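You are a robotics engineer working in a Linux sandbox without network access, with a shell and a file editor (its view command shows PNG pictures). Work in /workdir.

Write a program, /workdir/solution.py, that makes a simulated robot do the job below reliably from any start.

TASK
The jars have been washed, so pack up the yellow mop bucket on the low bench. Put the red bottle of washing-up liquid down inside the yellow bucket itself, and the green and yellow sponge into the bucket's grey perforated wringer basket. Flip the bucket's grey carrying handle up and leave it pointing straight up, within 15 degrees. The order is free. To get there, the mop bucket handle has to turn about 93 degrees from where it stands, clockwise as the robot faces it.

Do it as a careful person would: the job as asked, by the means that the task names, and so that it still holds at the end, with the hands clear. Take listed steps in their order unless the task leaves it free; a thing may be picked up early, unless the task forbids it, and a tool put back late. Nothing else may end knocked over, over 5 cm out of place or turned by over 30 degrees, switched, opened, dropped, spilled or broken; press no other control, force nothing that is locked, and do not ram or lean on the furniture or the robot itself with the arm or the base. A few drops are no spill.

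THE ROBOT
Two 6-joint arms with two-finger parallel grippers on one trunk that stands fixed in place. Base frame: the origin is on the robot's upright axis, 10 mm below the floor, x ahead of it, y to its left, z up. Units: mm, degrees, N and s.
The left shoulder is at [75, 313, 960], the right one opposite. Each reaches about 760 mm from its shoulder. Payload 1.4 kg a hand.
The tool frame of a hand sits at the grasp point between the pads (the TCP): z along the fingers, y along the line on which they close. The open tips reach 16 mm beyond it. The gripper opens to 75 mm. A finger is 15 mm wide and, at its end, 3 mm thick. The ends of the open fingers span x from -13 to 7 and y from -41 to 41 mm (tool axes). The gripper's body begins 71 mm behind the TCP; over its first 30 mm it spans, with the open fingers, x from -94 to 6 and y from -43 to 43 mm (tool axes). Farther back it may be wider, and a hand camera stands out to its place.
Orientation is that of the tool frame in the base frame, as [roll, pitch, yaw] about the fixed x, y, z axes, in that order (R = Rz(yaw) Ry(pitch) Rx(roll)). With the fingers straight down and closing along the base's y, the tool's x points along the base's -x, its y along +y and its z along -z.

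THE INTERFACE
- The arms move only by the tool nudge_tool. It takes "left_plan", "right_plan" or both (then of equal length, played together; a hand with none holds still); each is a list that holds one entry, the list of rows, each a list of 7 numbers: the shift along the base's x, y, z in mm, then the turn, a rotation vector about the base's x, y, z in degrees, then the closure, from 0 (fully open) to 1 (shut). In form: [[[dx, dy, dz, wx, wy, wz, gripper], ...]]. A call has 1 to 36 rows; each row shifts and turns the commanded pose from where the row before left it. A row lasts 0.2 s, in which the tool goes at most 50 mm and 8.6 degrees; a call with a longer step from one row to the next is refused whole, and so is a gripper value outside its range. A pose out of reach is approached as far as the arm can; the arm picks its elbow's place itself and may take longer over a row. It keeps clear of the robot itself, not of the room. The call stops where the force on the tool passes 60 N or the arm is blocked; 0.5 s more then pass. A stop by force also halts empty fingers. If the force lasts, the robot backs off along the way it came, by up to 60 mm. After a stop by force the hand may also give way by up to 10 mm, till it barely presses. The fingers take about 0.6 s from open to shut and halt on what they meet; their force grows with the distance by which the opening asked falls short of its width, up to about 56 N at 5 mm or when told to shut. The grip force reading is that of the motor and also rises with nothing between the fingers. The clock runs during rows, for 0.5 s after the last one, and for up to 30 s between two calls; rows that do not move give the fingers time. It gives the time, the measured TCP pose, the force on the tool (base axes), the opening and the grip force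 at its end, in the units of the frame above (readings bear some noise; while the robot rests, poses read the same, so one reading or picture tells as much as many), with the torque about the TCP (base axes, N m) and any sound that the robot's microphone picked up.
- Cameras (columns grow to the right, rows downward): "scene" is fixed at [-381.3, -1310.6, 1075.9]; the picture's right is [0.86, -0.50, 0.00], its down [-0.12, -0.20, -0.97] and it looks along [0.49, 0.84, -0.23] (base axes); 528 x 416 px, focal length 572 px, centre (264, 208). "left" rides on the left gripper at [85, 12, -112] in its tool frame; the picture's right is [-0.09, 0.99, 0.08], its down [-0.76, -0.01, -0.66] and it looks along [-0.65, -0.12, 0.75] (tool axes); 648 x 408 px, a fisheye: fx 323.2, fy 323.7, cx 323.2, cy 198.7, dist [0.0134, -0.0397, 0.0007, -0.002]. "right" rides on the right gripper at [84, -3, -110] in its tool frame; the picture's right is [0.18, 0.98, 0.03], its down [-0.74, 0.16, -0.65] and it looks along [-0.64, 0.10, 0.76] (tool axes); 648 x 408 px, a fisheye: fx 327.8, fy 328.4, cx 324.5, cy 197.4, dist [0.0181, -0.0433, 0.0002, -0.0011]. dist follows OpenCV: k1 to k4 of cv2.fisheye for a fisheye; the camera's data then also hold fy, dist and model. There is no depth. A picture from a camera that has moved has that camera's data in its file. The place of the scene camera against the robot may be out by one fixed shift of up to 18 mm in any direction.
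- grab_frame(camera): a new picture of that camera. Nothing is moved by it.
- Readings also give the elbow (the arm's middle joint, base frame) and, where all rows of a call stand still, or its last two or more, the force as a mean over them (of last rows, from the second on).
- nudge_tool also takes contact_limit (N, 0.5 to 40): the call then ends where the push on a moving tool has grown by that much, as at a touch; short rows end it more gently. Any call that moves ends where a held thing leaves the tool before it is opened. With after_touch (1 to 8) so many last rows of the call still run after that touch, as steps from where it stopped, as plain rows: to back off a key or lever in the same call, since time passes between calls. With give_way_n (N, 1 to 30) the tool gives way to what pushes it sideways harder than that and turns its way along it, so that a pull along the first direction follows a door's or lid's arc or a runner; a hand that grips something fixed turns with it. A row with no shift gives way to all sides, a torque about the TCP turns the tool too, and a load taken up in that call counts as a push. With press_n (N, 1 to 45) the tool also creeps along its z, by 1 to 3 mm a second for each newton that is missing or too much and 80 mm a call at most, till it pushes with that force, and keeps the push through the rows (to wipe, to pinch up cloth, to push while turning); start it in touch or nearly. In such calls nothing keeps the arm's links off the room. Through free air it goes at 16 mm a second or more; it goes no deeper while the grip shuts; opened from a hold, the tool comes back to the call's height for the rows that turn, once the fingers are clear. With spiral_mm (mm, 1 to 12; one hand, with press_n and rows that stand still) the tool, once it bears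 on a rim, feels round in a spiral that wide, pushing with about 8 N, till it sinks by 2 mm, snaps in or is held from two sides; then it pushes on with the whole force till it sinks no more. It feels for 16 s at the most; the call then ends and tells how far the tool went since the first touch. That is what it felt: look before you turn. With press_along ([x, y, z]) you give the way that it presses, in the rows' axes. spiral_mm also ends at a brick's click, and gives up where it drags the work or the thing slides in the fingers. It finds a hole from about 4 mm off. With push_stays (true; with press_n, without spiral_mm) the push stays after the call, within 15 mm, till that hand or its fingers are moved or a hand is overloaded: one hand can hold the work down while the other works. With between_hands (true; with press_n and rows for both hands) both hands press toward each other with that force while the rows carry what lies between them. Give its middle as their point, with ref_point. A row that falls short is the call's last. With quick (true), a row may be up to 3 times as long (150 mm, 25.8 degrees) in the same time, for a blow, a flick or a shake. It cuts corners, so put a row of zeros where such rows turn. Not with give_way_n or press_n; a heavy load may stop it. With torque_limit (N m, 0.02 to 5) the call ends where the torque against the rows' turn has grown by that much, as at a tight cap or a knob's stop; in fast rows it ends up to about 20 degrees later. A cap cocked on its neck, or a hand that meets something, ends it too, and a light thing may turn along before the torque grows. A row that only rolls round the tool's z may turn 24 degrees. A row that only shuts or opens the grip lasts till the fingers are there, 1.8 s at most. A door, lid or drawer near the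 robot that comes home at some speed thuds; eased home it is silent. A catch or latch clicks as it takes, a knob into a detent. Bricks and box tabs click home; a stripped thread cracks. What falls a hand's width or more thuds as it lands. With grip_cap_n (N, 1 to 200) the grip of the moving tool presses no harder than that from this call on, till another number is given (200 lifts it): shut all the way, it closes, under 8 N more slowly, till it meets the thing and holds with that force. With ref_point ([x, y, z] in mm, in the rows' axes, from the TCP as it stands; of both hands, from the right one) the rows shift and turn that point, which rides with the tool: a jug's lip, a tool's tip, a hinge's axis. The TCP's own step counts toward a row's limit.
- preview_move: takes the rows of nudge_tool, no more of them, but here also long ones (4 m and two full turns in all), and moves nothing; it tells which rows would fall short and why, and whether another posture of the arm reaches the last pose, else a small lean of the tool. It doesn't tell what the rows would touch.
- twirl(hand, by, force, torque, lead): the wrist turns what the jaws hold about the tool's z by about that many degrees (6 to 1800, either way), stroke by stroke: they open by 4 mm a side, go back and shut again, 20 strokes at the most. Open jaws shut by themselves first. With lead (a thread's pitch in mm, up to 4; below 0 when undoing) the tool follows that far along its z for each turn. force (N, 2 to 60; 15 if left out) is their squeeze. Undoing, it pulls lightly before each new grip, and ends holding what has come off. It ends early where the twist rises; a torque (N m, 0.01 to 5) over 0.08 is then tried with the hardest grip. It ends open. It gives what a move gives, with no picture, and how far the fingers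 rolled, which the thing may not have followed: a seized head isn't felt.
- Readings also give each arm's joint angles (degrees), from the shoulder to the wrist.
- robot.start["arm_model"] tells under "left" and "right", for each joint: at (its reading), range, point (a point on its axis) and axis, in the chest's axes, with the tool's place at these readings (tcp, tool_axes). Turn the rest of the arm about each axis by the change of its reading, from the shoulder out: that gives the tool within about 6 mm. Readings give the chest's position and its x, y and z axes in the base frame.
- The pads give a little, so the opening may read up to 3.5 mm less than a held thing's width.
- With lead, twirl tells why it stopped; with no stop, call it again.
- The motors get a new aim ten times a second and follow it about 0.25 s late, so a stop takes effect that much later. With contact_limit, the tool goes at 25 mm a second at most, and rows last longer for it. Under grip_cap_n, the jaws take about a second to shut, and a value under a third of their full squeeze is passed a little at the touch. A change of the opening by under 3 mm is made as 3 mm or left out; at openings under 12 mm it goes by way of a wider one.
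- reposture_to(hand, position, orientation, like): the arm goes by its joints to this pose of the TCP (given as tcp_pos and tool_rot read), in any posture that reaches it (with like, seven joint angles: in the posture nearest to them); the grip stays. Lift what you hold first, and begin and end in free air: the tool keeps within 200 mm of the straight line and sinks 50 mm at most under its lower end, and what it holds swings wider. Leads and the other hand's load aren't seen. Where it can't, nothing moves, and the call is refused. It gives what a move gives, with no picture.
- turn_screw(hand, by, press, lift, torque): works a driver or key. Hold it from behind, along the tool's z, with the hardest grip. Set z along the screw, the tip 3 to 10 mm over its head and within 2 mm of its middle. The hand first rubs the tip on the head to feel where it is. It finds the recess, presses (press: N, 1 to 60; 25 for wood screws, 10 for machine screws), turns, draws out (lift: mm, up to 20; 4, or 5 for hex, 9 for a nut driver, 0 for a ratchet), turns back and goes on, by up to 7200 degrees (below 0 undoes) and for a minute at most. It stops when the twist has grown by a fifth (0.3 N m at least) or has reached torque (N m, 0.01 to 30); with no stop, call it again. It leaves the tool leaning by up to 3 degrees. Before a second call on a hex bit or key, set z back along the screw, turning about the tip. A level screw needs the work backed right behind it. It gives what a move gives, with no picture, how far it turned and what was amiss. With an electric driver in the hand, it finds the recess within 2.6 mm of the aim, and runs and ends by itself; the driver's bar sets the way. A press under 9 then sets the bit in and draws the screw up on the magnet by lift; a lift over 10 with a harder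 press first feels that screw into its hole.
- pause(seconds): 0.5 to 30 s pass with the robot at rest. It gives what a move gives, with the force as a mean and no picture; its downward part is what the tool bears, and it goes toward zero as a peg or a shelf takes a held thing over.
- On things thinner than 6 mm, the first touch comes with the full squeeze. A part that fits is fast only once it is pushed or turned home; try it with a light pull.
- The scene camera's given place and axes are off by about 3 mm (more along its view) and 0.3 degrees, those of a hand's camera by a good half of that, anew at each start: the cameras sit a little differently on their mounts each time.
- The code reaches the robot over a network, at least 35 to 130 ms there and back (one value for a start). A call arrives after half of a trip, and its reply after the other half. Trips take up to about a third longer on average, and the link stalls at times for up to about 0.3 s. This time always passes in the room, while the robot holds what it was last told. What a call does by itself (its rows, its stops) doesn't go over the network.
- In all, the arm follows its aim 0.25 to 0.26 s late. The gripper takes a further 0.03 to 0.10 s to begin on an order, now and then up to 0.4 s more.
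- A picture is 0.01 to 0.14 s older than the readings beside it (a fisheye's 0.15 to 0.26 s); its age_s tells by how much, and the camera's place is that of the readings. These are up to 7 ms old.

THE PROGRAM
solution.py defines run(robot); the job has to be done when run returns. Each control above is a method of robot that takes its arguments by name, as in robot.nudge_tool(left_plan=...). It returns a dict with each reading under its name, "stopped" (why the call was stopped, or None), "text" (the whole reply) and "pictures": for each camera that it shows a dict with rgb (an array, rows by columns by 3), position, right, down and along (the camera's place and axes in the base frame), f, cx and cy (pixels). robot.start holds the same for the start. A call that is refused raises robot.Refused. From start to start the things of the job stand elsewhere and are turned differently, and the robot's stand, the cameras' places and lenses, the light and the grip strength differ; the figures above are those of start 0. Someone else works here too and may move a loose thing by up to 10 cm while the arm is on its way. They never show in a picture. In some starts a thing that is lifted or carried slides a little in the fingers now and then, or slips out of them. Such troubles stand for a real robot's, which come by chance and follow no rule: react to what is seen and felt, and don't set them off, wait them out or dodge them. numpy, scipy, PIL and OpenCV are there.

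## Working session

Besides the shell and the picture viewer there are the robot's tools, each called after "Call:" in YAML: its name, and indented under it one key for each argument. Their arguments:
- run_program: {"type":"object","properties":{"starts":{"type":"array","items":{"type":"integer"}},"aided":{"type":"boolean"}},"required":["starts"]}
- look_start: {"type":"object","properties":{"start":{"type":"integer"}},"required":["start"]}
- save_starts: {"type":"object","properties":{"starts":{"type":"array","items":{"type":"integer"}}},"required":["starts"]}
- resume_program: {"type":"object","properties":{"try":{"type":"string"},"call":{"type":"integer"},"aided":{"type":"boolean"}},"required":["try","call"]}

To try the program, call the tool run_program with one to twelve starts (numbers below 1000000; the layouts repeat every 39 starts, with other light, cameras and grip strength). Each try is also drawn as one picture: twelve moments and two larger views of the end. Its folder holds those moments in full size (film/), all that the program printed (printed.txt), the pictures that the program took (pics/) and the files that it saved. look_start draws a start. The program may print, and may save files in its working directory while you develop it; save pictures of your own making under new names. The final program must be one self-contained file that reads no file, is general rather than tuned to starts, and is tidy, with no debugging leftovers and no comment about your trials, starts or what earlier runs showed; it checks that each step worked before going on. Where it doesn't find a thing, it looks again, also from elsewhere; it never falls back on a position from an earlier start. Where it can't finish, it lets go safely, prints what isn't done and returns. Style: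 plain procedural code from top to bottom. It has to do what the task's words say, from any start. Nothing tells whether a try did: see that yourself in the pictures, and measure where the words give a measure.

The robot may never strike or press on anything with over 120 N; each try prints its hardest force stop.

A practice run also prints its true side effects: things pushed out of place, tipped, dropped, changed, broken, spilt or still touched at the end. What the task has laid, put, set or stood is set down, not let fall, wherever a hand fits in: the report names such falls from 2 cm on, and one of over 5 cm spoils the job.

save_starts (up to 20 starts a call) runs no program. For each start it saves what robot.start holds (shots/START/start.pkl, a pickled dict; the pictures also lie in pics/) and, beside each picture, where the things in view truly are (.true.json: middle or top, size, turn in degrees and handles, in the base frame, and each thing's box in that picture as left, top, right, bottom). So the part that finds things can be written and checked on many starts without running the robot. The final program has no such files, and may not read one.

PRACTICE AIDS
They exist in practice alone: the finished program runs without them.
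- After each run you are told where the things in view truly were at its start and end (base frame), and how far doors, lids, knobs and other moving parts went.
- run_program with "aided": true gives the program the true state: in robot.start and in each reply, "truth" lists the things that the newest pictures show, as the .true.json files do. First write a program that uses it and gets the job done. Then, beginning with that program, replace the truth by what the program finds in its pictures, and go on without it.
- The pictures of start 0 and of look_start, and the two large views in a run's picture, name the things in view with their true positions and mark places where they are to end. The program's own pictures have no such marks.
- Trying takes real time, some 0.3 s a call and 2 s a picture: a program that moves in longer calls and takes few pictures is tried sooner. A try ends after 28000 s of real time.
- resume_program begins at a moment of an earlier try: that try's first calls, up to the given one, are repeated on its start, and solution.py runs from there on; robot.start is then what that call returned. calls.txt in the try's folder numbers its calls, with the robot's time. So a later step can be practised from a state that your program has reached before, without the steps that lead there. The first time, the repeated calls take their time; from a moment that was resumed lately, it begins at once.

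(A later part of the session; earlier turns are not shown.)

```bash
cd /workdir && wc -l src/*.py && cat src/a_head.py src/g_move.py
```

```text
  141 src/a_head.py
  121 src/b_cam.py
  168 src/c_bucket.py
  108 src/e_room.py
  229 src/f_things.py
  201 src/g_move.py
  246 src/h_plan.py
  455 src/i_steps.py
 1669 total
"""Packs the mop bucket: bottle into the bucket, sponge into the wringer basket, handle upright.

Lengths are in mm and angles in degrees; a pose is a 4 x 4 matrix. The dict `w` holds all that is known about
the robot and the room. The bucket's frame lies on the bench under its middle, with x toward the basket.
"""
from contextlib import suppress

import cv2
import numpy as np
from scipy.ndimage import map_coordinates
from scipy.spatial.transform import Rotation

UP = np.array([0.0, 0.0, 1.0])

# The arms. Joints: azimuth, shoulder, elbow, wrist pitch, wrist yaw, roll.
SIDE = {'left': 1.0, 'right': -1.0}
ARM_BASE = {hand: np.array([60.0, 300.0 * side, 960.0]) for hand, side in SIDE.items()}
SHOULDER, UPPER_ARM, FOREARM, WRIST, TOOL_Z, TOOL_X, ELBOW_BEND = 20.0, 264.0, 252.2, 74.0, 166.5, 44.0, 13.76
JOINT_MIN = np.array([-140.0, -80.0, 25.0, -88.0, 10.0, -118.0])
JOINT_MAX = np.array([140.0, 117.9, 170.0, 88.0, 170.0, 118.0])
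STIFFNESS = np.array([80.0, 80.0, 80.0, 10.0, 10.0, 10.0])  # N m / rad
FRICTION = np.array([0.15, 0.85, 0.45, 0.4, 0.3, 0.25])  # how far a joint stays behind its order
FLEX = np.array([0, -0.49, 1, -0.51, 0, 0])  # bends a stretched arm's elbow and leaves its hand in place
PARK = {hand: np.array([35.0 * side, -10, 95, 70, 90, 0]) for hand, side in SIDE.items()}
OPEN = 75.0
MOST_DRAWN = 120.0  # how far the bucket may be drawn near for a while

# The bucket: half-axes and heights of its rings.
RIM, FOOT, WALL_TOP = (184.5, 135.8, 261.5), (153.7, 112.7, 4.0), (178.0, 131.4, 258.0)
BASKET_X, BASKET_RIM, BASKET_FLOOR = 64.5, (107.5, 107.5, 290.5), (64.0, 64.0, 157.0)
HANDLE, HANDLE_BAR, HINGE_Z, HANDLE_DOWN = (194.5, 143.0, 0.0), (8.7, 4.3), 246.0, 93.0

# The bottle's rings from foot to nozzle, and the big jar's radius over its height.
BOTTLE = [(36, 22, 0), (38.5, 23.5, 20), (35, 23, 90), (38, 24.5, 112), (37.5, 24, 130), (26, 19, 153), (11, 11, 193),
          (15.4, 15.4, 193), (15.4, 15.4, 210), (8, 8, 225)]
JAR = [0, 80, 170, 240, 300, 345, 385, 420, 444], [115, 150, 175, 182, 172, 148, 152, 145, 122]
CAP, NOZZLE = 90.0, 116.0  # the heights over the bottle's middle at which the fingers hold its cap or its nozzle
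LABEL = 0.25  # the share of red in the bottle's label
RELEASE = {'bottle': 44.0, 'sponge': 74.0}  # openings that let go

# The colour maps in which the loose things show, each with the least value and the least contrast.
SHADES = {'bottle': [('bottle', 0.3, 0.2), ('bottle', 0.45, 0.17)],
          'sponge': [('sponge', 0.1, 0.07), ('sponge', 0.22, 0.09), ('yellow', 0.4, 0.35)]}

# The ways in which they can rest: how far they are tipped, and the heights of their middle and their coloured part.
RESTS = {'bottle': [((0, 0, 0), 112, 150), ((90, 0, 0), 25, 25)],
         'sponge': [((0, 0, 0), 16, 30), ((90, 0, 0), 30, 30), ((180, 0, 0), 15, 20), ((0, 90, 0), 45, 45)]}


# ---------------------------------------------------------------- poses and kinematics

def unit(v):
    v = np.asarray(v, float)
    return v / (np.linalg.norm(v, axis=-1, keepdims=True) + 1e-12)


def sin(a):
    return np.sin(np.radians(a))


def cos(a):
    return np.cos(np.radians(a))


def atan2(y, x):
    return np.degrees(np.arctan2(y, x))


def tilt_of(axis):
    return atan2(np.hypot(axis[..., 0], axis[..., 1]), axis[..., 2])


def vec(x, y, z):
    return np.stack(np.broadcast_arrays(x, y, z), -1).astype(float)


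def pose(axes=np.eye(3), place=(0, 0, 0)):
    place = np.asarray(place, float)
    T = np.zeros(np.broadcast_shapes(axes.shape[:-2], place.shape[:-1]) + (4, 4))
    T[..., :3, :3], T[..., :3, 3], T[..., 3, 3] = axes, place, 1
    return T


def shift(place):
    return pose(place=place)


BACK = shift([0, 0, -50])  # from a grasp to where the fingers are clear


def turn(rotvec):
    rotvec = np.array(rotvec, float)
    axes = Rotation.from_rotvec(rotvec.reshape(-1, 3), degrees=True).as_matrix()
    return pose(axes.reshape(rotvec.shape + (3,)))


def turn_between(A, B):
    return Rotation.from_matrix(B[..., :3, :3] @ np.swapaxes(A[..., :3, :3], -1, -2)).as_rotvec(degrees=True)


def inv(T):
    axes = np.swapaxes(T[..., :3, :3], -1, -2)
    return pose(axes, -(axes @ T[..., :3, 3:])[..., 0])


def carry(T, points):
    """Points (n x 3) given in the frame T, in the frame that T is given in."""
    return points @ np.swapaxes(T[..., :3, :3], -1, -2) + T[..., None, :3, 3]


def arm_shape(hand, q):
    """The tool's pose, and the elbow, the wrist's two joints and its motor."""
    out, across = vec(cos(q[..., 0]), sin(q[..., 0]), 0), vec(-sin(q[..., 0]), cos(q[..., 0]), 0)
    shoulder, elbow, pitch, yaw, roll = (q[..., i:i + 1] for i in range(1, 6))
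    upper, fore, link, x0 = (sin(a) * out + cos(a) * UP for a in (
        shoulder, shoulder + elbow - ELBOW_BEND, shoulder + elbow + pitch, shoulder + elbow + pitch + 90))
    at_elbow = ARM_BASE[hand] + SHOULDER * out + UPPER_ARM * upper
    at_pitch = at_elbow + FOREARM * fore
    at_yaw = at_pitch + WRIST * link
    z = sin(yaw) * link + cos(yaw) * across
    x = cos(roll) * x0 + sin(roll) * np.cross(z, x0)
    tool = pose(np.stack([x, np.cross(z, x), z], -1), at_yaw + TOOL_Z * z + TOOL_X * x)
    return tool, (at_elbow, at_pitch, at_yaw, at_yaw - 58 * x0)


def arm_joints(hand, T):
    """Joint angles for a tool pose. Beyond reach the elbow's angle goes on falling, below its range."""
    x, z = T[..., :3, 0], T[..., :3, 2]
    wrist = T[..., :3, 3] - TOOL_Z * z - TOOL_X * x - ARM_BASE[hand]
    azimuth = atan2(wrist[..., 1], wrist[..., 0])
    out, across = vec(cos(azimuth), sin(azimuth), 0), vec(-sin(azimuth), cos(azimuth), 0)
    yaw = np.degrees(np.arccos(np.clip((z * across).sum(-1), -1, 1)))
    link = atan2((z * out).sum(-1), z[..., 2]) % 360
    r, h = (wrist * out).sum(-1) - SHOULDER - WRIST * sin(link), wrist[..., 2] - WRIST * cos(link)
    c = (r * r + h * h - UPPER_ARM ** 2 - FOREARM ** 2) / (2 * UPPER_ARM * FOREARM)
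    bend = np.degrees(np.arccos(np.clip(c, -1, 1)))
    shoulder = atan2(r, h) - atan2(FOREARM * sin(bend), UPPER_ARM + FOREARM * cos(bend))
    x0 = vec(cos(link) * cos(azimuth), cos(link) * sin(azimuth), -sin(link))
    roll = atan2((x * np.cross(z, x0)).sum(-1), (x * x0).sum(-1))
    elbow = bend + ELBOW_BEND
    return np.stack([azimuth, shoulder, elbow - 100 * np.maximum(c - 1, 0), link - shoulder - elbow, yaw, roll], -1)


# ---------------------------------------------------------------- moving an arm
# A step that goes wrong raises RuntimeError; attempt() then frees the hand, looks again and has another go.

def grab(robot, w, camera):
    return make_view(w, camera, robot.grab_frame(camera=camera)['pictures'][camera])


def look(robot, w, camera):
    """A new picture. It also updates the filter, and finds the bucket again if that has been moved. Unless a hand
    may have done that, the bucket now belongs where it is."""
    view, before = grab(robot, w, camera), w['state'][:3].copy()
    view['tracked'] = track_bucket(w, view)
    if view['tracked'] is False:
        others = [grab(robot, w, name) for name in (SIDE if camera == 'scene' else ['scene'])]
        plainly_gone = camera == 'scene' and view['share'] < 0.3
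        if plainly_gone or not any(track_bucket(w, other) for other in others):
            search_bucket(w, [view, *others])
    moved = w['state'][:3] - before
    if np.linalg.norm(moved) > 25 and not w['touching']:
        w['home'] = w['home'] + moved
    return view


def within_limits(q):
    return np.clip(q + FLEX * np.clip(JOINT_MIN[2] - q[..., 2:3], 0, JOINT_MIN[2] - ELBOW_BEND), JOINT_MIN, JOINT_MAX)


def sag(w, hand, q):
    """The degrees by which the joints give for each newton that the held thing weighs."""
    heights = (arm_shape(hand, q[..., None, :] + 0.1 * np.eye(7, 6))[0] @ w['held'])[..., 2, 3] / 1000
    return np.degrees((heights[..., 6:] - heights[..., :6]) / np.radians(0.1) / STIFFNESS)


def reset_arm(robot, w, hand):
    """Orders an arm to where it is, with its elbow bent the right way, so that its commanded pose is known.
    `goal` is what the joints are meant to read; `lead` and `trim` are added to it against friction."""
    q = np.clip(joints_now(w, hand), JOINT_MIN + 3, JOINT_MAX - 0.5)
    aim, like = arm_shape(hand, q)[0], list(w['read'][hand + '_joint angles'])
    like[1], like[3], like[4] = q[1:4].tolist()
    angles = Rotation.from_matrix(aim[:3, :3]).as_euler('xyz', degrees=True).tolist()
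    w[hand].update(aim=read_pose(w, hand), goal=q, lead=np.zeros(6), trim=np.zeros(6), weight=0)
    with suppress(robot.Refused):
        w['read'].update(robot.reposture_to(hand=hand, position=aim[:3, 3].tolist(), orientation=angles, like=like))
        w[hand]['aim'] = aim


def send(robot, w, hand, aims):
    """Plays commanded poses as rows."""
    arm, read = w[hand], w['read']
    aims = np.array([arm['aim'], *aims])
    rows = np.c_[np.diff(aims[:, :3, 3], axis=0), turn_between(aims[:-1], aims[1:]), [arm['grip']] * (len(aims) - 1)]
    for i in range(0, len(rows), 36):
        read.update(robot.nudge_tool(**{hand + '_plan': [rows[i:i + 36].tolist()]}))
        arm['aim'] = aims[min(i + 36, len(rows))]
        if read['stopped'] or 'out of reach' in read['text']:
            why = read['stopped'] or 'a pose is out of reach'
            reset_arm(robot, w, hand)
            raise RuntimeError(why)


def follow(robot, w, hand, goals, speed, weight=None):
    """Takes the joints through these readings, easing in and out, with orders that allow for friction and load."""
    arm = w[hand]
    if w['read'][hand + '_joint angles'][3] < ELBOW_BEND + 2:
        reset_arm(robot, w, hand)
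    orders = [arm_joints(hand, arm['aim'])]
    fine = np.vstack([np.linspace(a, b, 13)[1:] for a, b in zip([arm['goal'], *goals], goals)])
    for q, load in zip(fine, np.linspace(arm['weight'], arm['weight'] if weight is None else weight, len(fine))):
        step = q - arm['goal']
        arm.update(lead=np.clip(arm['lead'] + 2 * step, -FRICTION, FRICTION), goal=q, weight=load,
                   trim=arm['trim'] * np.exp(-abs(step).max() / 4))
        orders.append(q + arm['lead'] + arm['trim'] - (load * sag(w, hand, q) if load else 0))
    orders = within_limits(np.array(orders))
    poses = arm_shape(hand, orders)[0]
    steps = np.max([np.linalg.norm(np.diff(poses[:, :3, 3], axis=0), axis=1), 5 * abs(np.diff(orders, axis=0)).max(1),
                    5 * np.linalg.norm(turn_between(poses[:-1], poses[1:]), axis=1)], axis=0)
    way = np.r_[0, np.cumsum(steps + 1e-6)]
    eased = way[-1] * (1 - cos(np.linspace(0, 180, int(8 * way[-1] / speed) + 3)[1:])) / 2
    send(robot, w, hand, arm_shape(hand, np.column_stack([np.interp(eased, way, joint) for joint in orders.T]))[0])


def reachable(w, hand, T):
    """The joint readings for a pose, or as near to it as the arm reaches."""
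    return within_limits(joints_for(w, hand, T)[0])


def slide(robot, w, hand, T, speed=90, weight=None):
    """Moves the tool straight to a pose."""
    start, s = true_pose(w['state'], hand, w[hand]['goal']), np.linspace(0, 1, 9)[1:, None]
    line = pose((turn(s * turn_between(start, T)) @ start)[:, :3, :3], start[:3, 3] + s * (T - start)[:3, 3])
    follow(robot, w, hand, reachable(w, hand, line), speed, weight)


def lag(w, hand):
    """How far the tool is from where it was sent."""
    return (read_pose(w, hand) - arm_shape(hand, w[hand]['goal'])[0])[:3, 3]


def settle(robot, w, hand):
    """Trims the orders till the tool is where it was sent, and tells if it got there. A heavy thing in the hand
    is first weighed, by how the joints give."""
    arm = w[hand]
    for go in range(3 + bool(arm['weight'])):
        miss, weight = joints_now(w, hand) - arm['goal'], arm['weight']
        if not 2.5 < np.linalg.norm(lag(w, hand)) < 45:
            break
        if weight and go == 0:
            give = sag(w, hand, arm['goal']) / FRICTION
            weight = np.clip(weight + miss / FRICTION @ give / (give @ give), 1, 15)
        else:
            stretched = arm['goal'][2] < JOINT_MIN[2] + 8
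            arm['trim'] = np.clip(arm['trim'] - miss + stretched * miss[2] * FLEX, -2.5, 2.5)
        follow(robot, w, hand, [arm['goal']], 60, weight)
    return np.linalg.norm(lag(w, hand)) < 12


def relax(robot, w, hand, weight=None):
    """Orders the arm to where it is, so that it no longer presses on anything."""
    w[hand]['trim'] = np.zeros(6)
    follow(robot, w, hand, [joints_now(w, hand)], 60, weight)


def move_in(robot, w, hand, T):
    """Slides to a pose with little room round it, and makes sure that the hand gets there."""
    slide(robot, w, hand, T)
    if not settle(robot, w, hand):
        relax(robot, w, hand)
        raise RuntimeError('the hand is caught on something')


def set_grip(robot, w, hand, width):
    """Orders an opening. A soft thing that gives way can be reported as lost, so the readings have to tell."""
    if w[hand]['grip'] != 1 - width / OPEN:
        w[hand]['grip'] = 1 - width / OPEN
        with suppress(RuntimeError):
            send(robot, w, hand, [w[hand]['aim']])


def holds(w, hand):
    return w['read'][hand + '_width'] > 8 and w['read'][hand + '_grasp_force'] > 0.8


def check_hold(w):
    """Makes sure that the thing is still held, and gives how far it has newly slid down in the fingers: a narrow
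    opening tells that they are left with the bottle's nozzle."""
    hand, name = w['holding']
    if not holds(w, hand):
        w['holding'], w['dropped'] = None, name
        raise RuntimeError(f'the {name} has slipped out')
    by_nozzle = name == 'bottle' and w['read'][hand + '_width'] < 22
    slid = by_nozzle * (NOZZLE - inv(w['held'])[2, 3])
    w['held'] = w['held'] @ shift(-slid * UP)
    return slid


def travel(robot, w, hand, goal):
    """Takes the joints to a goal through free air, by a detour if something is in the way. The bottle goes slowly
    and upright, or it would swivel and work its way out of the fingers."""
    start, width = w[hand]['goal'], w['read'][hand + '_width']
    carried = w['holding'][1] if w['holding'] and w['holding'][0] == hand else None

    def least_gap(T):
        least = room(w, hand, T, width, skip=carried)[1].min(-1)
        if carried:
            points, radii = thing_balls(carried)
            least = np.minimum(least, (gaps(w, carry(T @ w['held'], points), skip=carried) - radii).min(-1))
        return least

    def path(via):
        corners = start, via[:, :6], via[:, 6:], goal
        q = np.concatenate([np.linspace(a, b, 9)[1:] for a, b in zip(corners, corners[1:])])
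        if carried == 'bottle':
            T = true_pose(w['state'], hand, q[:-1])
            axis = (T @ w['held'])[..., :3, 2]
            righted = turn(unit(np.cross(axis, UP)) * tilt_of(axis)[..., None]) @ T
            q[:-1] = reachable(w, hand, pose(righted[..., :3, :3], T[..., :3, 3]))
        return q

    def judge(via):
        q = path(via)
        T = true_pose(w['state'], hand, q)
        from_ends = np.linalg.norm((T[:, :, None] - ends)[..., :3, 3], axis=-1)
        least, wanted = least_gap(T), (end_gaps[:, None, None] - 3 + 0.25 * from_ends).min(-1)
        near, tight = (lack(least, np.minimum(wanted, margin)) for margin in (45, 18))
        near[0] += (carried == 'bottle') * lack(5, tilt_of((T @ w['held'])[..., :3, 2]))
        strides = np.diff(q, axis=0, prepend=np.broadcast_to(start, q[:1].shape)) * [1, 1, 0.8, 0.5, 0.4, 0.25]
        return (near + tight * (5 + tight)).sum((0, 1)) + np.sqrt((strides ** 2).sum((0, 2))), near.max(), tight.max()

    ends = true_pose(w['state'], hand, np.array([start, goal]))
    end_gaps, direct = least_gap(ends), np.linspace(start, goal, 4)[1:3]
    via = direct.reshape(1, 12)
    for leeway, rounds, want in (([25, 55, 45, 45, 25, 30], 60, 1), ([55, 60, 60, 60, 30, 60], 150, 2)):
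        if judge(via)[want] > 2:
            bounds = np.clip(direct + np.outer([-1, 1], leeway)[:, None], JOINT_MIN + 5, JOINT_MAX - 5)
            detour = optimise(lambda p: judge(p)[0], *bounds.reshape(2, 12), rounds, 48)[0][None]
            via = min(via, detour, key=lambda p: judge(p)[0])
    if judge(via)[2] > 10:
        raise RuntimeError('the arm has no free way')
    follow(robot, w, hand, path(via)[:, 0], {None: 200, 'sponge': 140, 'bottle': 85}[carried])
```

```bash
cd /workdir && cat src/i_steps.py
```

```text
# ---------------------------------------------------------------- the steps of the job

def inspect(robot, w, hand, target, distance):
    """Parks the other arm and looks down on a point with this one."""
    other = next(name for name in SIDE if name != hand)
    if not np.allclose(w[other]['goal'], PARK[other]):
        travel(robot, w, other, PARK[other])
    travel(robot, w, hand, plan_view(w, hand, target, distance))
    set_grip(robot, w, hand, OPEN)
    view = look(robot, w, hand)
    if view['tracked'] is not None:
        w['touching'] = False
    return view


def inspect_bucket(robot, w, hand):
    inspect(robot, w, hand, w['state'][:3] + 200 * UP, 420)


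def calibrate(robot, w, hand):
    """Views of the bucket with the wrist turned either way, which tell the joints' errors apart."""
    views = []
    for roll, distance in ((-80, 480), (80, 400)):
        travel(robot, w, hand, plan_view(w, hand, w['state'][:3] + 200 * UP, distance, roll))
        views.append(look(robot, w, hand))
    return views


def survey(robot, w, views):
    """Looks over the bench with each hand, for the jar, the loose things and how the handle stands."""
    close_views = []
    for hand, name in (('left', 'bottle'), ('right', 'sponge')):
        views.append(inspect(robot, w, hand, beside_bucket(w, 280 * SIDE[hand]), 680))
        w['jar'] = spot_jar(w, views)
        close_views += calibrate(robot, w, hand)
        w[name] = spot_thing(w, views[-1], name)
    angle, clarity = spot_handle(w, close_views)
    if abs(angle) < 70 and clarity > 5:
        w['handle'] = angle
    return True


def bucket_stays(robot, w, hand):
    before = bucket_pose(w['state'])
    for camera in (hand, 'scene'):
        look(robot, w, camera)
    return np.linalg.norm(carry(bucket_pose(w['state']) - before, vec([-120, 120], 0, 0)), axis=1).max() < 15


def check_bucket(robot, w, hand):
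    if not bucket_stays(robot, w, hand):
        raise RuntimeError('the bucket has moved')


def find_bucket(robot, w, views):
    """Finds the bucket in the views, or else in new ones from high up on either side."""
    for azimuth in (-35, 0, -60, 30):
        if search_bucket(w, views):
            return True
        for hand, side in SIDE.items():
            follow(robot, w, hand, [np.array([azimuth * side, 0, 85, 75, 90, 0])], 150)
        views[:] = [grab(robot, w, camera) for camera in ('scene', *SIDE)]
    return search_bucket(w, views)


def beside_bucket(w, left, ahead=0):
    away = unit(w['state'][:3] * [1, 1, 0])
    return w['state'][:3] + left * np.cross(UP, away) + ahead * away


def find_thing(robot, w, name):
    """Looks for a thing on the bench, where it last was and then all round the bucket. Gives the hand to take it."""
    side = 1 if name == 'bottle' else -1
    for left, ahead in ((None, None), (280, 0), (0, -200), (-280, 0), (200, 220), (-200, 220), (420, -150)):
        if left is not None:
            spot = beside_bucket(w, side * left, ahead)
            seen = spot_thing(w, inspect(robot, w, nearest_hand(spot), spot, 660), name)
            seen = spot_thing(w, look(robot, w, 'scene'), name) if seen is None else seen
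        else:
            seen = w[name]
        for _ in range(3):
            if seen is None:
                break
            w[name], spot = seen, seen[:3, 3] + (name == 'bottle') * 60 * UP
            hand = nearest_hand(spot)
            seen = spot_thing(w, inspect(robot, w, hand, spot, 290), name)
            if seen is not None and np.linalg.norm((seen - w[name])[:3, 3]) < 40:
                w[name] = seen
                return hand
    raise RuntimeError(f'the {name} is not to be seen on the bench')


def haul(robot, w, hand, T, stroke):
    """Moves the tool from a pose by a stroke against a load, making up for the arm's give."""
    slide(robot, w, hand, shift(stroke) @ T, 35)
    slide(robot, w, hand, shift(stroke + np.clip(-lag(w, hand) @ unit(stroke), 0, 45) * unit(stroke)) @ T, 35)


def push(robot, w, hand, spot, stroke, on_bucket=True):
    """Sets the shut fingertips down at a spot beside a thing, moves them by a stroke and lifts them."""
    cost, way_in, way_out = plan_push(w, hand, spot, stroke, on_bucket)
    if cost > 75:
        raise RuntimeError('there is no room for a push')
    set_grip(robot, w, hand, 0)
    travel(robot, w, hand, reachable(w, hand, way_in[-1]))
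    check_bucket(robot, w, hand)
    w['touching'] = True
    for stage in (5, 3, 1):
        move_in(robot, w, hand, way_in[stage])
    slide(robot, w, hand, way_in[0], 35)
    haul(robot, w, hand, way_in[0], stroke)
    follow(robot, w, hand, reachable(w, hand, way_out), 50)


def draw_sponge_near(robot, w, hand, fault):
    """Wipes a far-off sponge toward the arm, the way that leaves the most room to take it. Tells if it did."""
    if span(hand, w['sponge'][:3, 3]) < 440:
        return False
    options = []
    for aside in (0, -35, 35):
        heading = bearing(hand, w['sponge'][:3, 3]) + aside
        stroke = -55 * vec(cos(heading), sin(heading), 0)
        cost, way = plan_wipe(w, hand, stroke)
        faults = plan_grasp(dict(w, sponge=shift(stroke) @ w['sponge']), hand, 'sponge')[1:]
        options.append((sum(faults) + abs(aside) / 70 + lack(75, cost), way))
    least, (above, near, *wipe) = min(options, key=lambda entry: entry[0])
    if least > fault - 1:
        return False
    travel(robot, w, hand, reachable(w, hand, above))
    move_in(robot, w, hand, near)
    for T in wipe:
        slide(robot, w, hand, T, 35)
    return True


def drag(robot, w, hand, stroke):
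    """Pinches the bucket's rim and draws it along, raised a little on that side so that it does not tip."""
    cost, T = plan_drag(w, hand, stroke)
    if cost > 90:
        raise RuntimeError('there is no room to move the bucket')
    travel(robot, w, hand, reachable(w, hand, shift(70 * UP) @ T))
    check_bucket(robot, w, hand)
    w['touching'] = True
    for height in (40, 0):
        move_in(robot, w, hand, shift(height * UP) @ T)
    try:
        set_grip(robot, w, hand, 0)
        slide(robot, w, hand, shift(8 * UP) @ T, 35, 3.5)
        haul(robot, w, hand, shift(8 * UP) @ T, stroke)
        relax(robot, w, hand)
        slide(robot, w, hand, shift(-8 * UP) @ tool_pose(w, hand), 35, 0.0)
    finally:
        relax(robot, w, hand, 0.0)
        set_grip(robot, w, hand, OPEN)
    slide(robot, w, hand, shift(45 * UP) @ tool_pose(w, hand))


def slide_bucket(robot, w, stroke):
    """Drags the bucket by its rim or pushes it low on its wall, whichever there is more room for."""
    bucket = bucket_pose(w['state'])
    way, push_stroke = unit(stroke) @ bucket[:3, :3], stroke + 15 * unit(stroke)
    spot = carry(bucket, [120 * UP - way / np.hypot(way[0] / 168, way[1] / 124) - 18 * way])[0]
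    drags = [(plan_drag(w, hand, stroke)[0] + 40 * ('bottle' in w['carrier']), hand, True) for hand in SIDE]
    pushes = [(plan_push(w, hand, spot, push_stroke)[0] + 5, hand, False) for hand in SIDE]
    _, hand, by_rim = min(drags + pushes)
    inspect_bucket(robot, w, hand)
    if np.linalg.norm(w['state'][:3] - bucket[:3, 3]) > 20:
        raise RuntimeError('the bucket has moved')
    if by_rim:
        drag(robot, w, hand, stroke)
    else:
        push(robot, w, hand, spot + w['state'][:3] - bucket[:3, 3], push_stroke)
    w['state'][:3] += stroke
    w['cov'][:4, :4] += np.diag([12.0, 12, 0, 5]) ** 2
    look(robot, w, 'scene')
    inspect_bucket(robot, w, hand)


def draw_bucket_near(robot, w, hand, name, fault):
    """Draws the bucket toward the arm, as nearly lengthwise as may be, if that makes the room which the arm lacks.
    Tells if it did."""
    heading = bearing(hand, w['state'][:3])
    heading += np.clip((w['state'][3] - heading + 90) % 180 - 90, -35, 35)
    way, best = -vec(cos(heading), sin(heading), 0), (min(fault - 1.5, 9), 0)
    for distance in np.unique(np.minimum([30, 50, 70, 90, 115], MOST_DRAWN - (w['state'][:3] - w['home']) @ way)):
        if 12 < distance < 30 * best[0]:
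            nearer = dict(w, state=w['state'] + np.r_[distance * way, np.zeros(25)])
            best = min(best, (sum(plan_grasp(nearer, hand, name)[1:]) + distance / 30, distance))
    if best[1]:
        slide_bucket(robot, w, best[1] * way)
    return best[1] > 0


def push_bucket_back(robot, w):
    """Pushes the bucket back if it has been drawn or nudged from its place. Tells if it is there."""
    if np.linalg.norm(w['home'] - w['state'][:3]) > 25:
        slide_bucket(robot, w, (w['home'] - w['state'][:3]) * [1, 1, 0])
    return np.linalg.norm(w['home'] - w['state'][:3]) <= 30


def take_hold(robot, w, hand, name, grasp):
    """Slides the open fingers round a thing and grips it."""
    slide(robot, w, hand, grasp, 60)
    if settle(robot, w, hand):
        set_grip(robot, w, hand, 0 if name == 'bottle' else 22 + 29 * abs(w[name][2, 2]))
    if not holds(w, hand):
        set_grip(robot, w, hand, OPEN)
        slide(robot, w, hand, grasp @ BACK)
        raise RuntimeError(f'the fingers did not get round the {name}')


def pick_up(robot, w, hand, name, grasp):
    """Takes a last look from close by, grips the thing, lifts it a little and weighs it. A thing that seems far
    off its place is first looked for anew; if it still does, the error is the arm's own."""
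    travel(robot, w, hand, reachable(w, hand, grasp @ BACK))
    for _ in range(2):
        moved = refit_thing(w, look(robot, w, hand), name)
        if moved is None or np.linalg.norm(moved) > (48 if w['mishaps'] else 28):
            raise RuntimeError(f'the {name} is no longer where it was')
        grasp, w[name] = shift(moved) @ np.array([grasp, w[name]])
        slide(robot, w, hand, grasp @ BACK, 60)
        settle(robot, w, hand)
    take_hold(robot, w, hand, name, grasp)
    w['held'], w['holding'] = inv(tool_pose(w, hand)) @ w[name], (hand, name)
    slide(robot, w, hand, shift(40 * UP) @ grasp, 70, 8.0 * (name == 'bottle'))
    settle(robot, w, hand)
    if check_hold(w) > 10:
        raise RuntimeError(f'the {name} has slid down in the fingers')


def spin_bottle(robot, w, hand):
    """Turns the lying bottle about its middle by a push on its foot, the way that brings its cap within reach."""
    middle, axis, options = w['bottle'][:3, 3], w['bottle'][:3, 2], []
    for way in (1, -1):
        turned = shift(middle) @ turn(50 * way * UP) @ shift(-middle) @ w['bottle']
        stroke = 105 * way * np.cross(axis, UP)
        spot = middle - 85 * axis - 0.6 * stroke
        cramped = plan_push(dict(w, bottle=None), hand, spot, stroke, on_bucket=False)[0] > 75
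        options.append(((cramped, plan_hoist(dict(w, bottle=turned), hand)[0]), spot, stroke, turned))
    _, spot, stroke, turned = min(options, key=lambda entry: entry[0])
    w['bottle'] = None
    push(robot, w, hand, spot, stroke, on_bucket=False)
    w['bottle'] = turned


def stand_up(robot, w, hand):
    """Hoists the fallen bottle by its cap, looks how it hangs, and stands it where its middle lay."""
    cost, way, hanging = plan_hoist(w, hand)
    if cost > 60:
        spin_bottle(robot, w, hand)
        return
    travel(robot, w, hand, reachable(w, hand, way[0] @ BACK))
    take_hold(robot, w, hand, 'bottle', way[0])
    w['held'], w['holding'] = inv(way[-1]) @ hanging, (hand, 'bottle')
    w['bottle'] = shift(w['bottle'][:3, 3] + 87 * UP) @ turn(atan2(hanging[1, 0], hanging[0, 0]) * UP)
    follow(robot, w, hand, reachable(w, hand, way[1:]), 50, 6.0)
    settle(robot, w, hand)
    check_hold(w)
    w['held'] = spot_swivel(w, look(robot, w, hand))
    put_back(robot, w, hand, 'bottle')


def set_down(robot, w, hand, name, T):
    """Lowers the held thing onto what is under T, lets that take its weight, and opens the fingers."""
    slide(robot, w, hand, shift(-4 * UP) @ T, 35)
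    for _ in range(1 + (name == 'bottle')):
        relax(robot, w, hand, 0.0)
    w['holding'], w[name] = None, tool_pose(w, hand) @ w['held']
    set_grip(robot, w, hand, RELEASE[name])


def put_back(robot, w, hand, name):
    T = w[name] @ inv(w['held'])
    if np.linalg.norm((T - tool_pose(w, hand))[:3, 3]) > 50:
        travel(robot, w, hand, reachable(w, hand, shift(40 * UP) @ T))
    set_down(robot, w, hand, name, T)
    set_grip(robot, w, hand, OPEN)
    slide(robot, w, hand, T @ BACK)


def leave_in(robot, w, hand, name, way):
    """Sets the held thing down and draws the fingers out along a way. A sponge that comes along, wedged between
    them, is squared by a new grip and set down again."""
    for go in range(3):
        set_down(robot, w, hand, name, shift(4 * go * UP) @ way[0])
        w[name] = None
        relax(robot, w, hand)
        out, views = shift((way - way[0])[:, :3, 3]) @ tool_pose(w, hand), []
        for T in out[1:3]:
            slide(robot, w, hand, T, 60)
            views.append(look(robot, w, hand))
        if name == 'bottle' or go == 2 or not sponge_comes_along(*views):
            break
        slide(robot, w, hand, way[1], 60)
        set_grip(robot, w, hand, 51)
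    follow(robot, w, hand, reachable(w, hand, way[3:6]), 70)


def put_in(robot, w, hand, name):
    """Carries the held thing over the bucket, lowers it in stages with a check after each, and lets go."""
    for _ in range(3):
        way, fault = plan_place(w, hand, name)
        if fault > 13:
            raise RuntimeError(f'the place for the {name} is out of reach')
        travel(robot, w, hand, reachable(w, hand, bucket_pose(w['state']) @ way[-1]))
        if bucket_stays(robot, w, hand):
            break
    settle(robot, w, hand)
    w['touching'] = True
    for stage in (5, 3, 1):
        way = shift(check_hold(w) * UP) @ way
        move_in(robot, w, hand, bucket_pose(w['state']) @ way[stage])
        check_bucket(robot, w, hand)
    leave_in(robot, w, hand, name, bucket_pose(w['state']) @ way)


def rise(robot, w, hand):
    """Lifts a hand that is over the bucket straight out of it, with what it holds."""
    T = tool_pose(w, hand)
    x, y, z = (inv(bucket_pose(w['state'])) @ T)[:3, 3]
    clear = {None: 335, 'sponge': 385, 'bottle': 505}[w['holding'] and w['holding'][1]]
    if ellipse_gap(x, y, *RIM[:2]) < 0 and z < clear:
        slide(robot, w, hand, shift((clear - z) * UP) @ T, 70)


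def is_packed(robot, w, name):
    """Looks in its place for a thing that was carried, from above and then past the basket from either side."""
    if name not in w['carrier']:
        return False
    for aside, distance in ((0, 420), (-200, 520), (200, 520)):
        spot = carry(bucket_pose(w['state']), vec([BASKET_X if name == 'sponge' else -105], aside, 185))[0]
        hand = nearest_hand(spot) if aside else w['carrier'][name]
        if shows_packed(w, inspect(robot, w, hand, spot, distance), name):
            return True
    del w['carrier'][name]
    return False


def pack(robot, w, name):
    """One go at getting a thing to its place, or at bringing it or the bucket within reach. Tells if it is in."""
    if is_packed(robot, w, name):
        return True
    hand = find_thing(robot, w, name)
    if name == 'bottle' and tilt_of(w[name][:3, 2]) > 45:
        w['touching'] = True
        stand_up(robot, w, hand)
        inspect_bucket(robot, w, hand)
        return False
    grasp, pick_fault, place_fault = plan_grasp(w, hand, name)
    fault = pick_fault + place_fault
    if name == 'sponge' and fault > 1 and draw_sponge_near(robot, w, hand, fault):
        return False
    if pick_fault > 10:
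        raise RuntimeError(f'the {name} is out of reach')
    if place_fault > 2 and draw_bucket_near(robot, w, hand, name, fault):
        return False
    if place_fault > 11:
        raise RuntimeError(f'the place for the {name} is out of reach')
    pick_up(robot, w, hand, name, grasp)
    w['carrier'][name], w['dropped'] = hand, None
    put_in(robot, w, hand, name)
    return is_packed(robot, w, name)


def swing_handle(robot, w):
    """One stroke of the shut fingers that wedges under the handle and swings it upright. Gives the hand used."""
    (_, p), hand = min(((plan_handle(w, hand), hand) for hand in SIDE), key=lambda entry: entry[0][0])

    def touching(angles, off):
        T, _, out = handle_stroke(w, hand, p[None], np.array(angles, float))
        return shift(off * out[:, 0]) @ T[:, 0]

    face = np.sign(w['handle'])
    start = np.clip(w['handle'] + 10 * face, -HANDLE_DOWN, HANDLE_DOWN)
    inspect(robot, w, hand, w['state'][:3] + 250 * UP, 400)
    set_grip(robot, w, hand, 0)
    travel(robot, w, hand, reachable(w, hand, shift(40 * UP) @ touching([start], 35)[0]))
    check_bucket(robot, w, hand)
    w['touching'] = True
    move_in(robot, w, hand, touching([start], 25)[0])
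    follow(robot, w, hand, reachable(w, hand, touching(np.linspace(start, 0, 16), -8)), 35)
    follow(robot, w, hand, reachable(w, hand, np.r_[touching([10 * face], -8), touching([15 * face], 45)]), 60)
    w['handle'] = 0.0
    return hand


def raise_handle(robot, w):
    """Swings the handle up, and tells if it is then seen to stand upright."""
    hand = swing_handle(robot, w) if abs(w['handle']) > 7 else nearest_hand(w['state'][:3])
    views = [inspect(robot, w, hand, w['state'][:3] + 330 * UP, 420), look(robot, w, 'scene')]
    w['handle'] = spot_handle(w, views)[0]
    return abs(w['handle']) <= 7


def free_hands(robot, w):
    """After a mishap: lifts the hands out of the bucket, and puts what is still held back where it came from."""
    if w['holding']:
        with suppress(RuntimeError):
            check_hold(w)
    look(robot, w, 'scene')
    for hand in SIDE:
        with suppress(RuntimeError):  # the trunk can be in the way, and then travel() finds a way round it
            rise(robot, w, hand)
    if w['holding']:
        put_back(robot, w, *w['holding'])


def park(robot, w):
    for hand in SIDE:
        travel(robot, w, hand, PARK[hand])
    return True


def attempt(robot, w, step, *arguments):
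    """Repeats a step till it tells that it is done, unless the same kind of thing keeps going wrong."""
    w['mishaps'] = []
    for _ in range(14):
        try:
            free_hands(robot, w)
            if step(robot, w, *arguments):
                return True
        except (RuntimeError, robot.Refused) as mishap:
            print(f'Mishap: {mishap}')
            w['mishaps'].append(''.join(filter(str.isalpha, str(mishap))))
            if w['mishaps'].count(w['mishaps'][-1]) == 5:
                break
    return False


def run(robot):
    w = {'read': dict(robot.start), 'mount': {}, 'state': np.r_[500, 0, 385, np.zeros(25)], 'cov': first_covariance(),
         'handle': HANDLE_DOWN, 'jar': None, 'bottle': None, 'sponge': None, 'held': pose(), 'holding': None,
         'carrier': {}, 'dropped': None, 'home': np.zeros(3), 'touching': False,
         'left': {'grip': 0.0}, 'right': {'grip': 0.0}}
    views = [make_view(w, camera, picture) for camera, picture in robot.start['pictures'].items()]
    for hand in SIDE:
        reset_arm(robot, w, hand)
    if not find_bucket(robot, w, views):
        print('Nothing is done: the mop bucket is not to be seen.')
        return
    attempt(robot, w, survey, views)
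    w['home'] = w['state'][:3].copy()
    basket_is_far = bucket_pose(w['state'])[:2, 0] @ unit(w['state'][:2]) > 0.2
    done = {}
    for name in ('sponge', 'bottle') if basket_is_far else ('bottle', 'sponge'):
        done[f'putting the {name} in'] = attempt(robot, w, pack, name)
        done[f'setting the {name} down without letting it fall'] = w['dropped'] != name
        attempt(robot, w, push_bucket_back)
    done['raising the handle'] = attempt(robot, w, raise_handle)
    done['pushing the bucket back to its place'] = attempt(robot, w, push_bucket_back)
    done['taking the hands away'] = attempt(robot, w, park)
    undone = [step for step in done if not done[step]]
    print(f'Not done: {", ".join(undone)}.' if undone else 'Done: the bucket is packed and its handle is up.')
```

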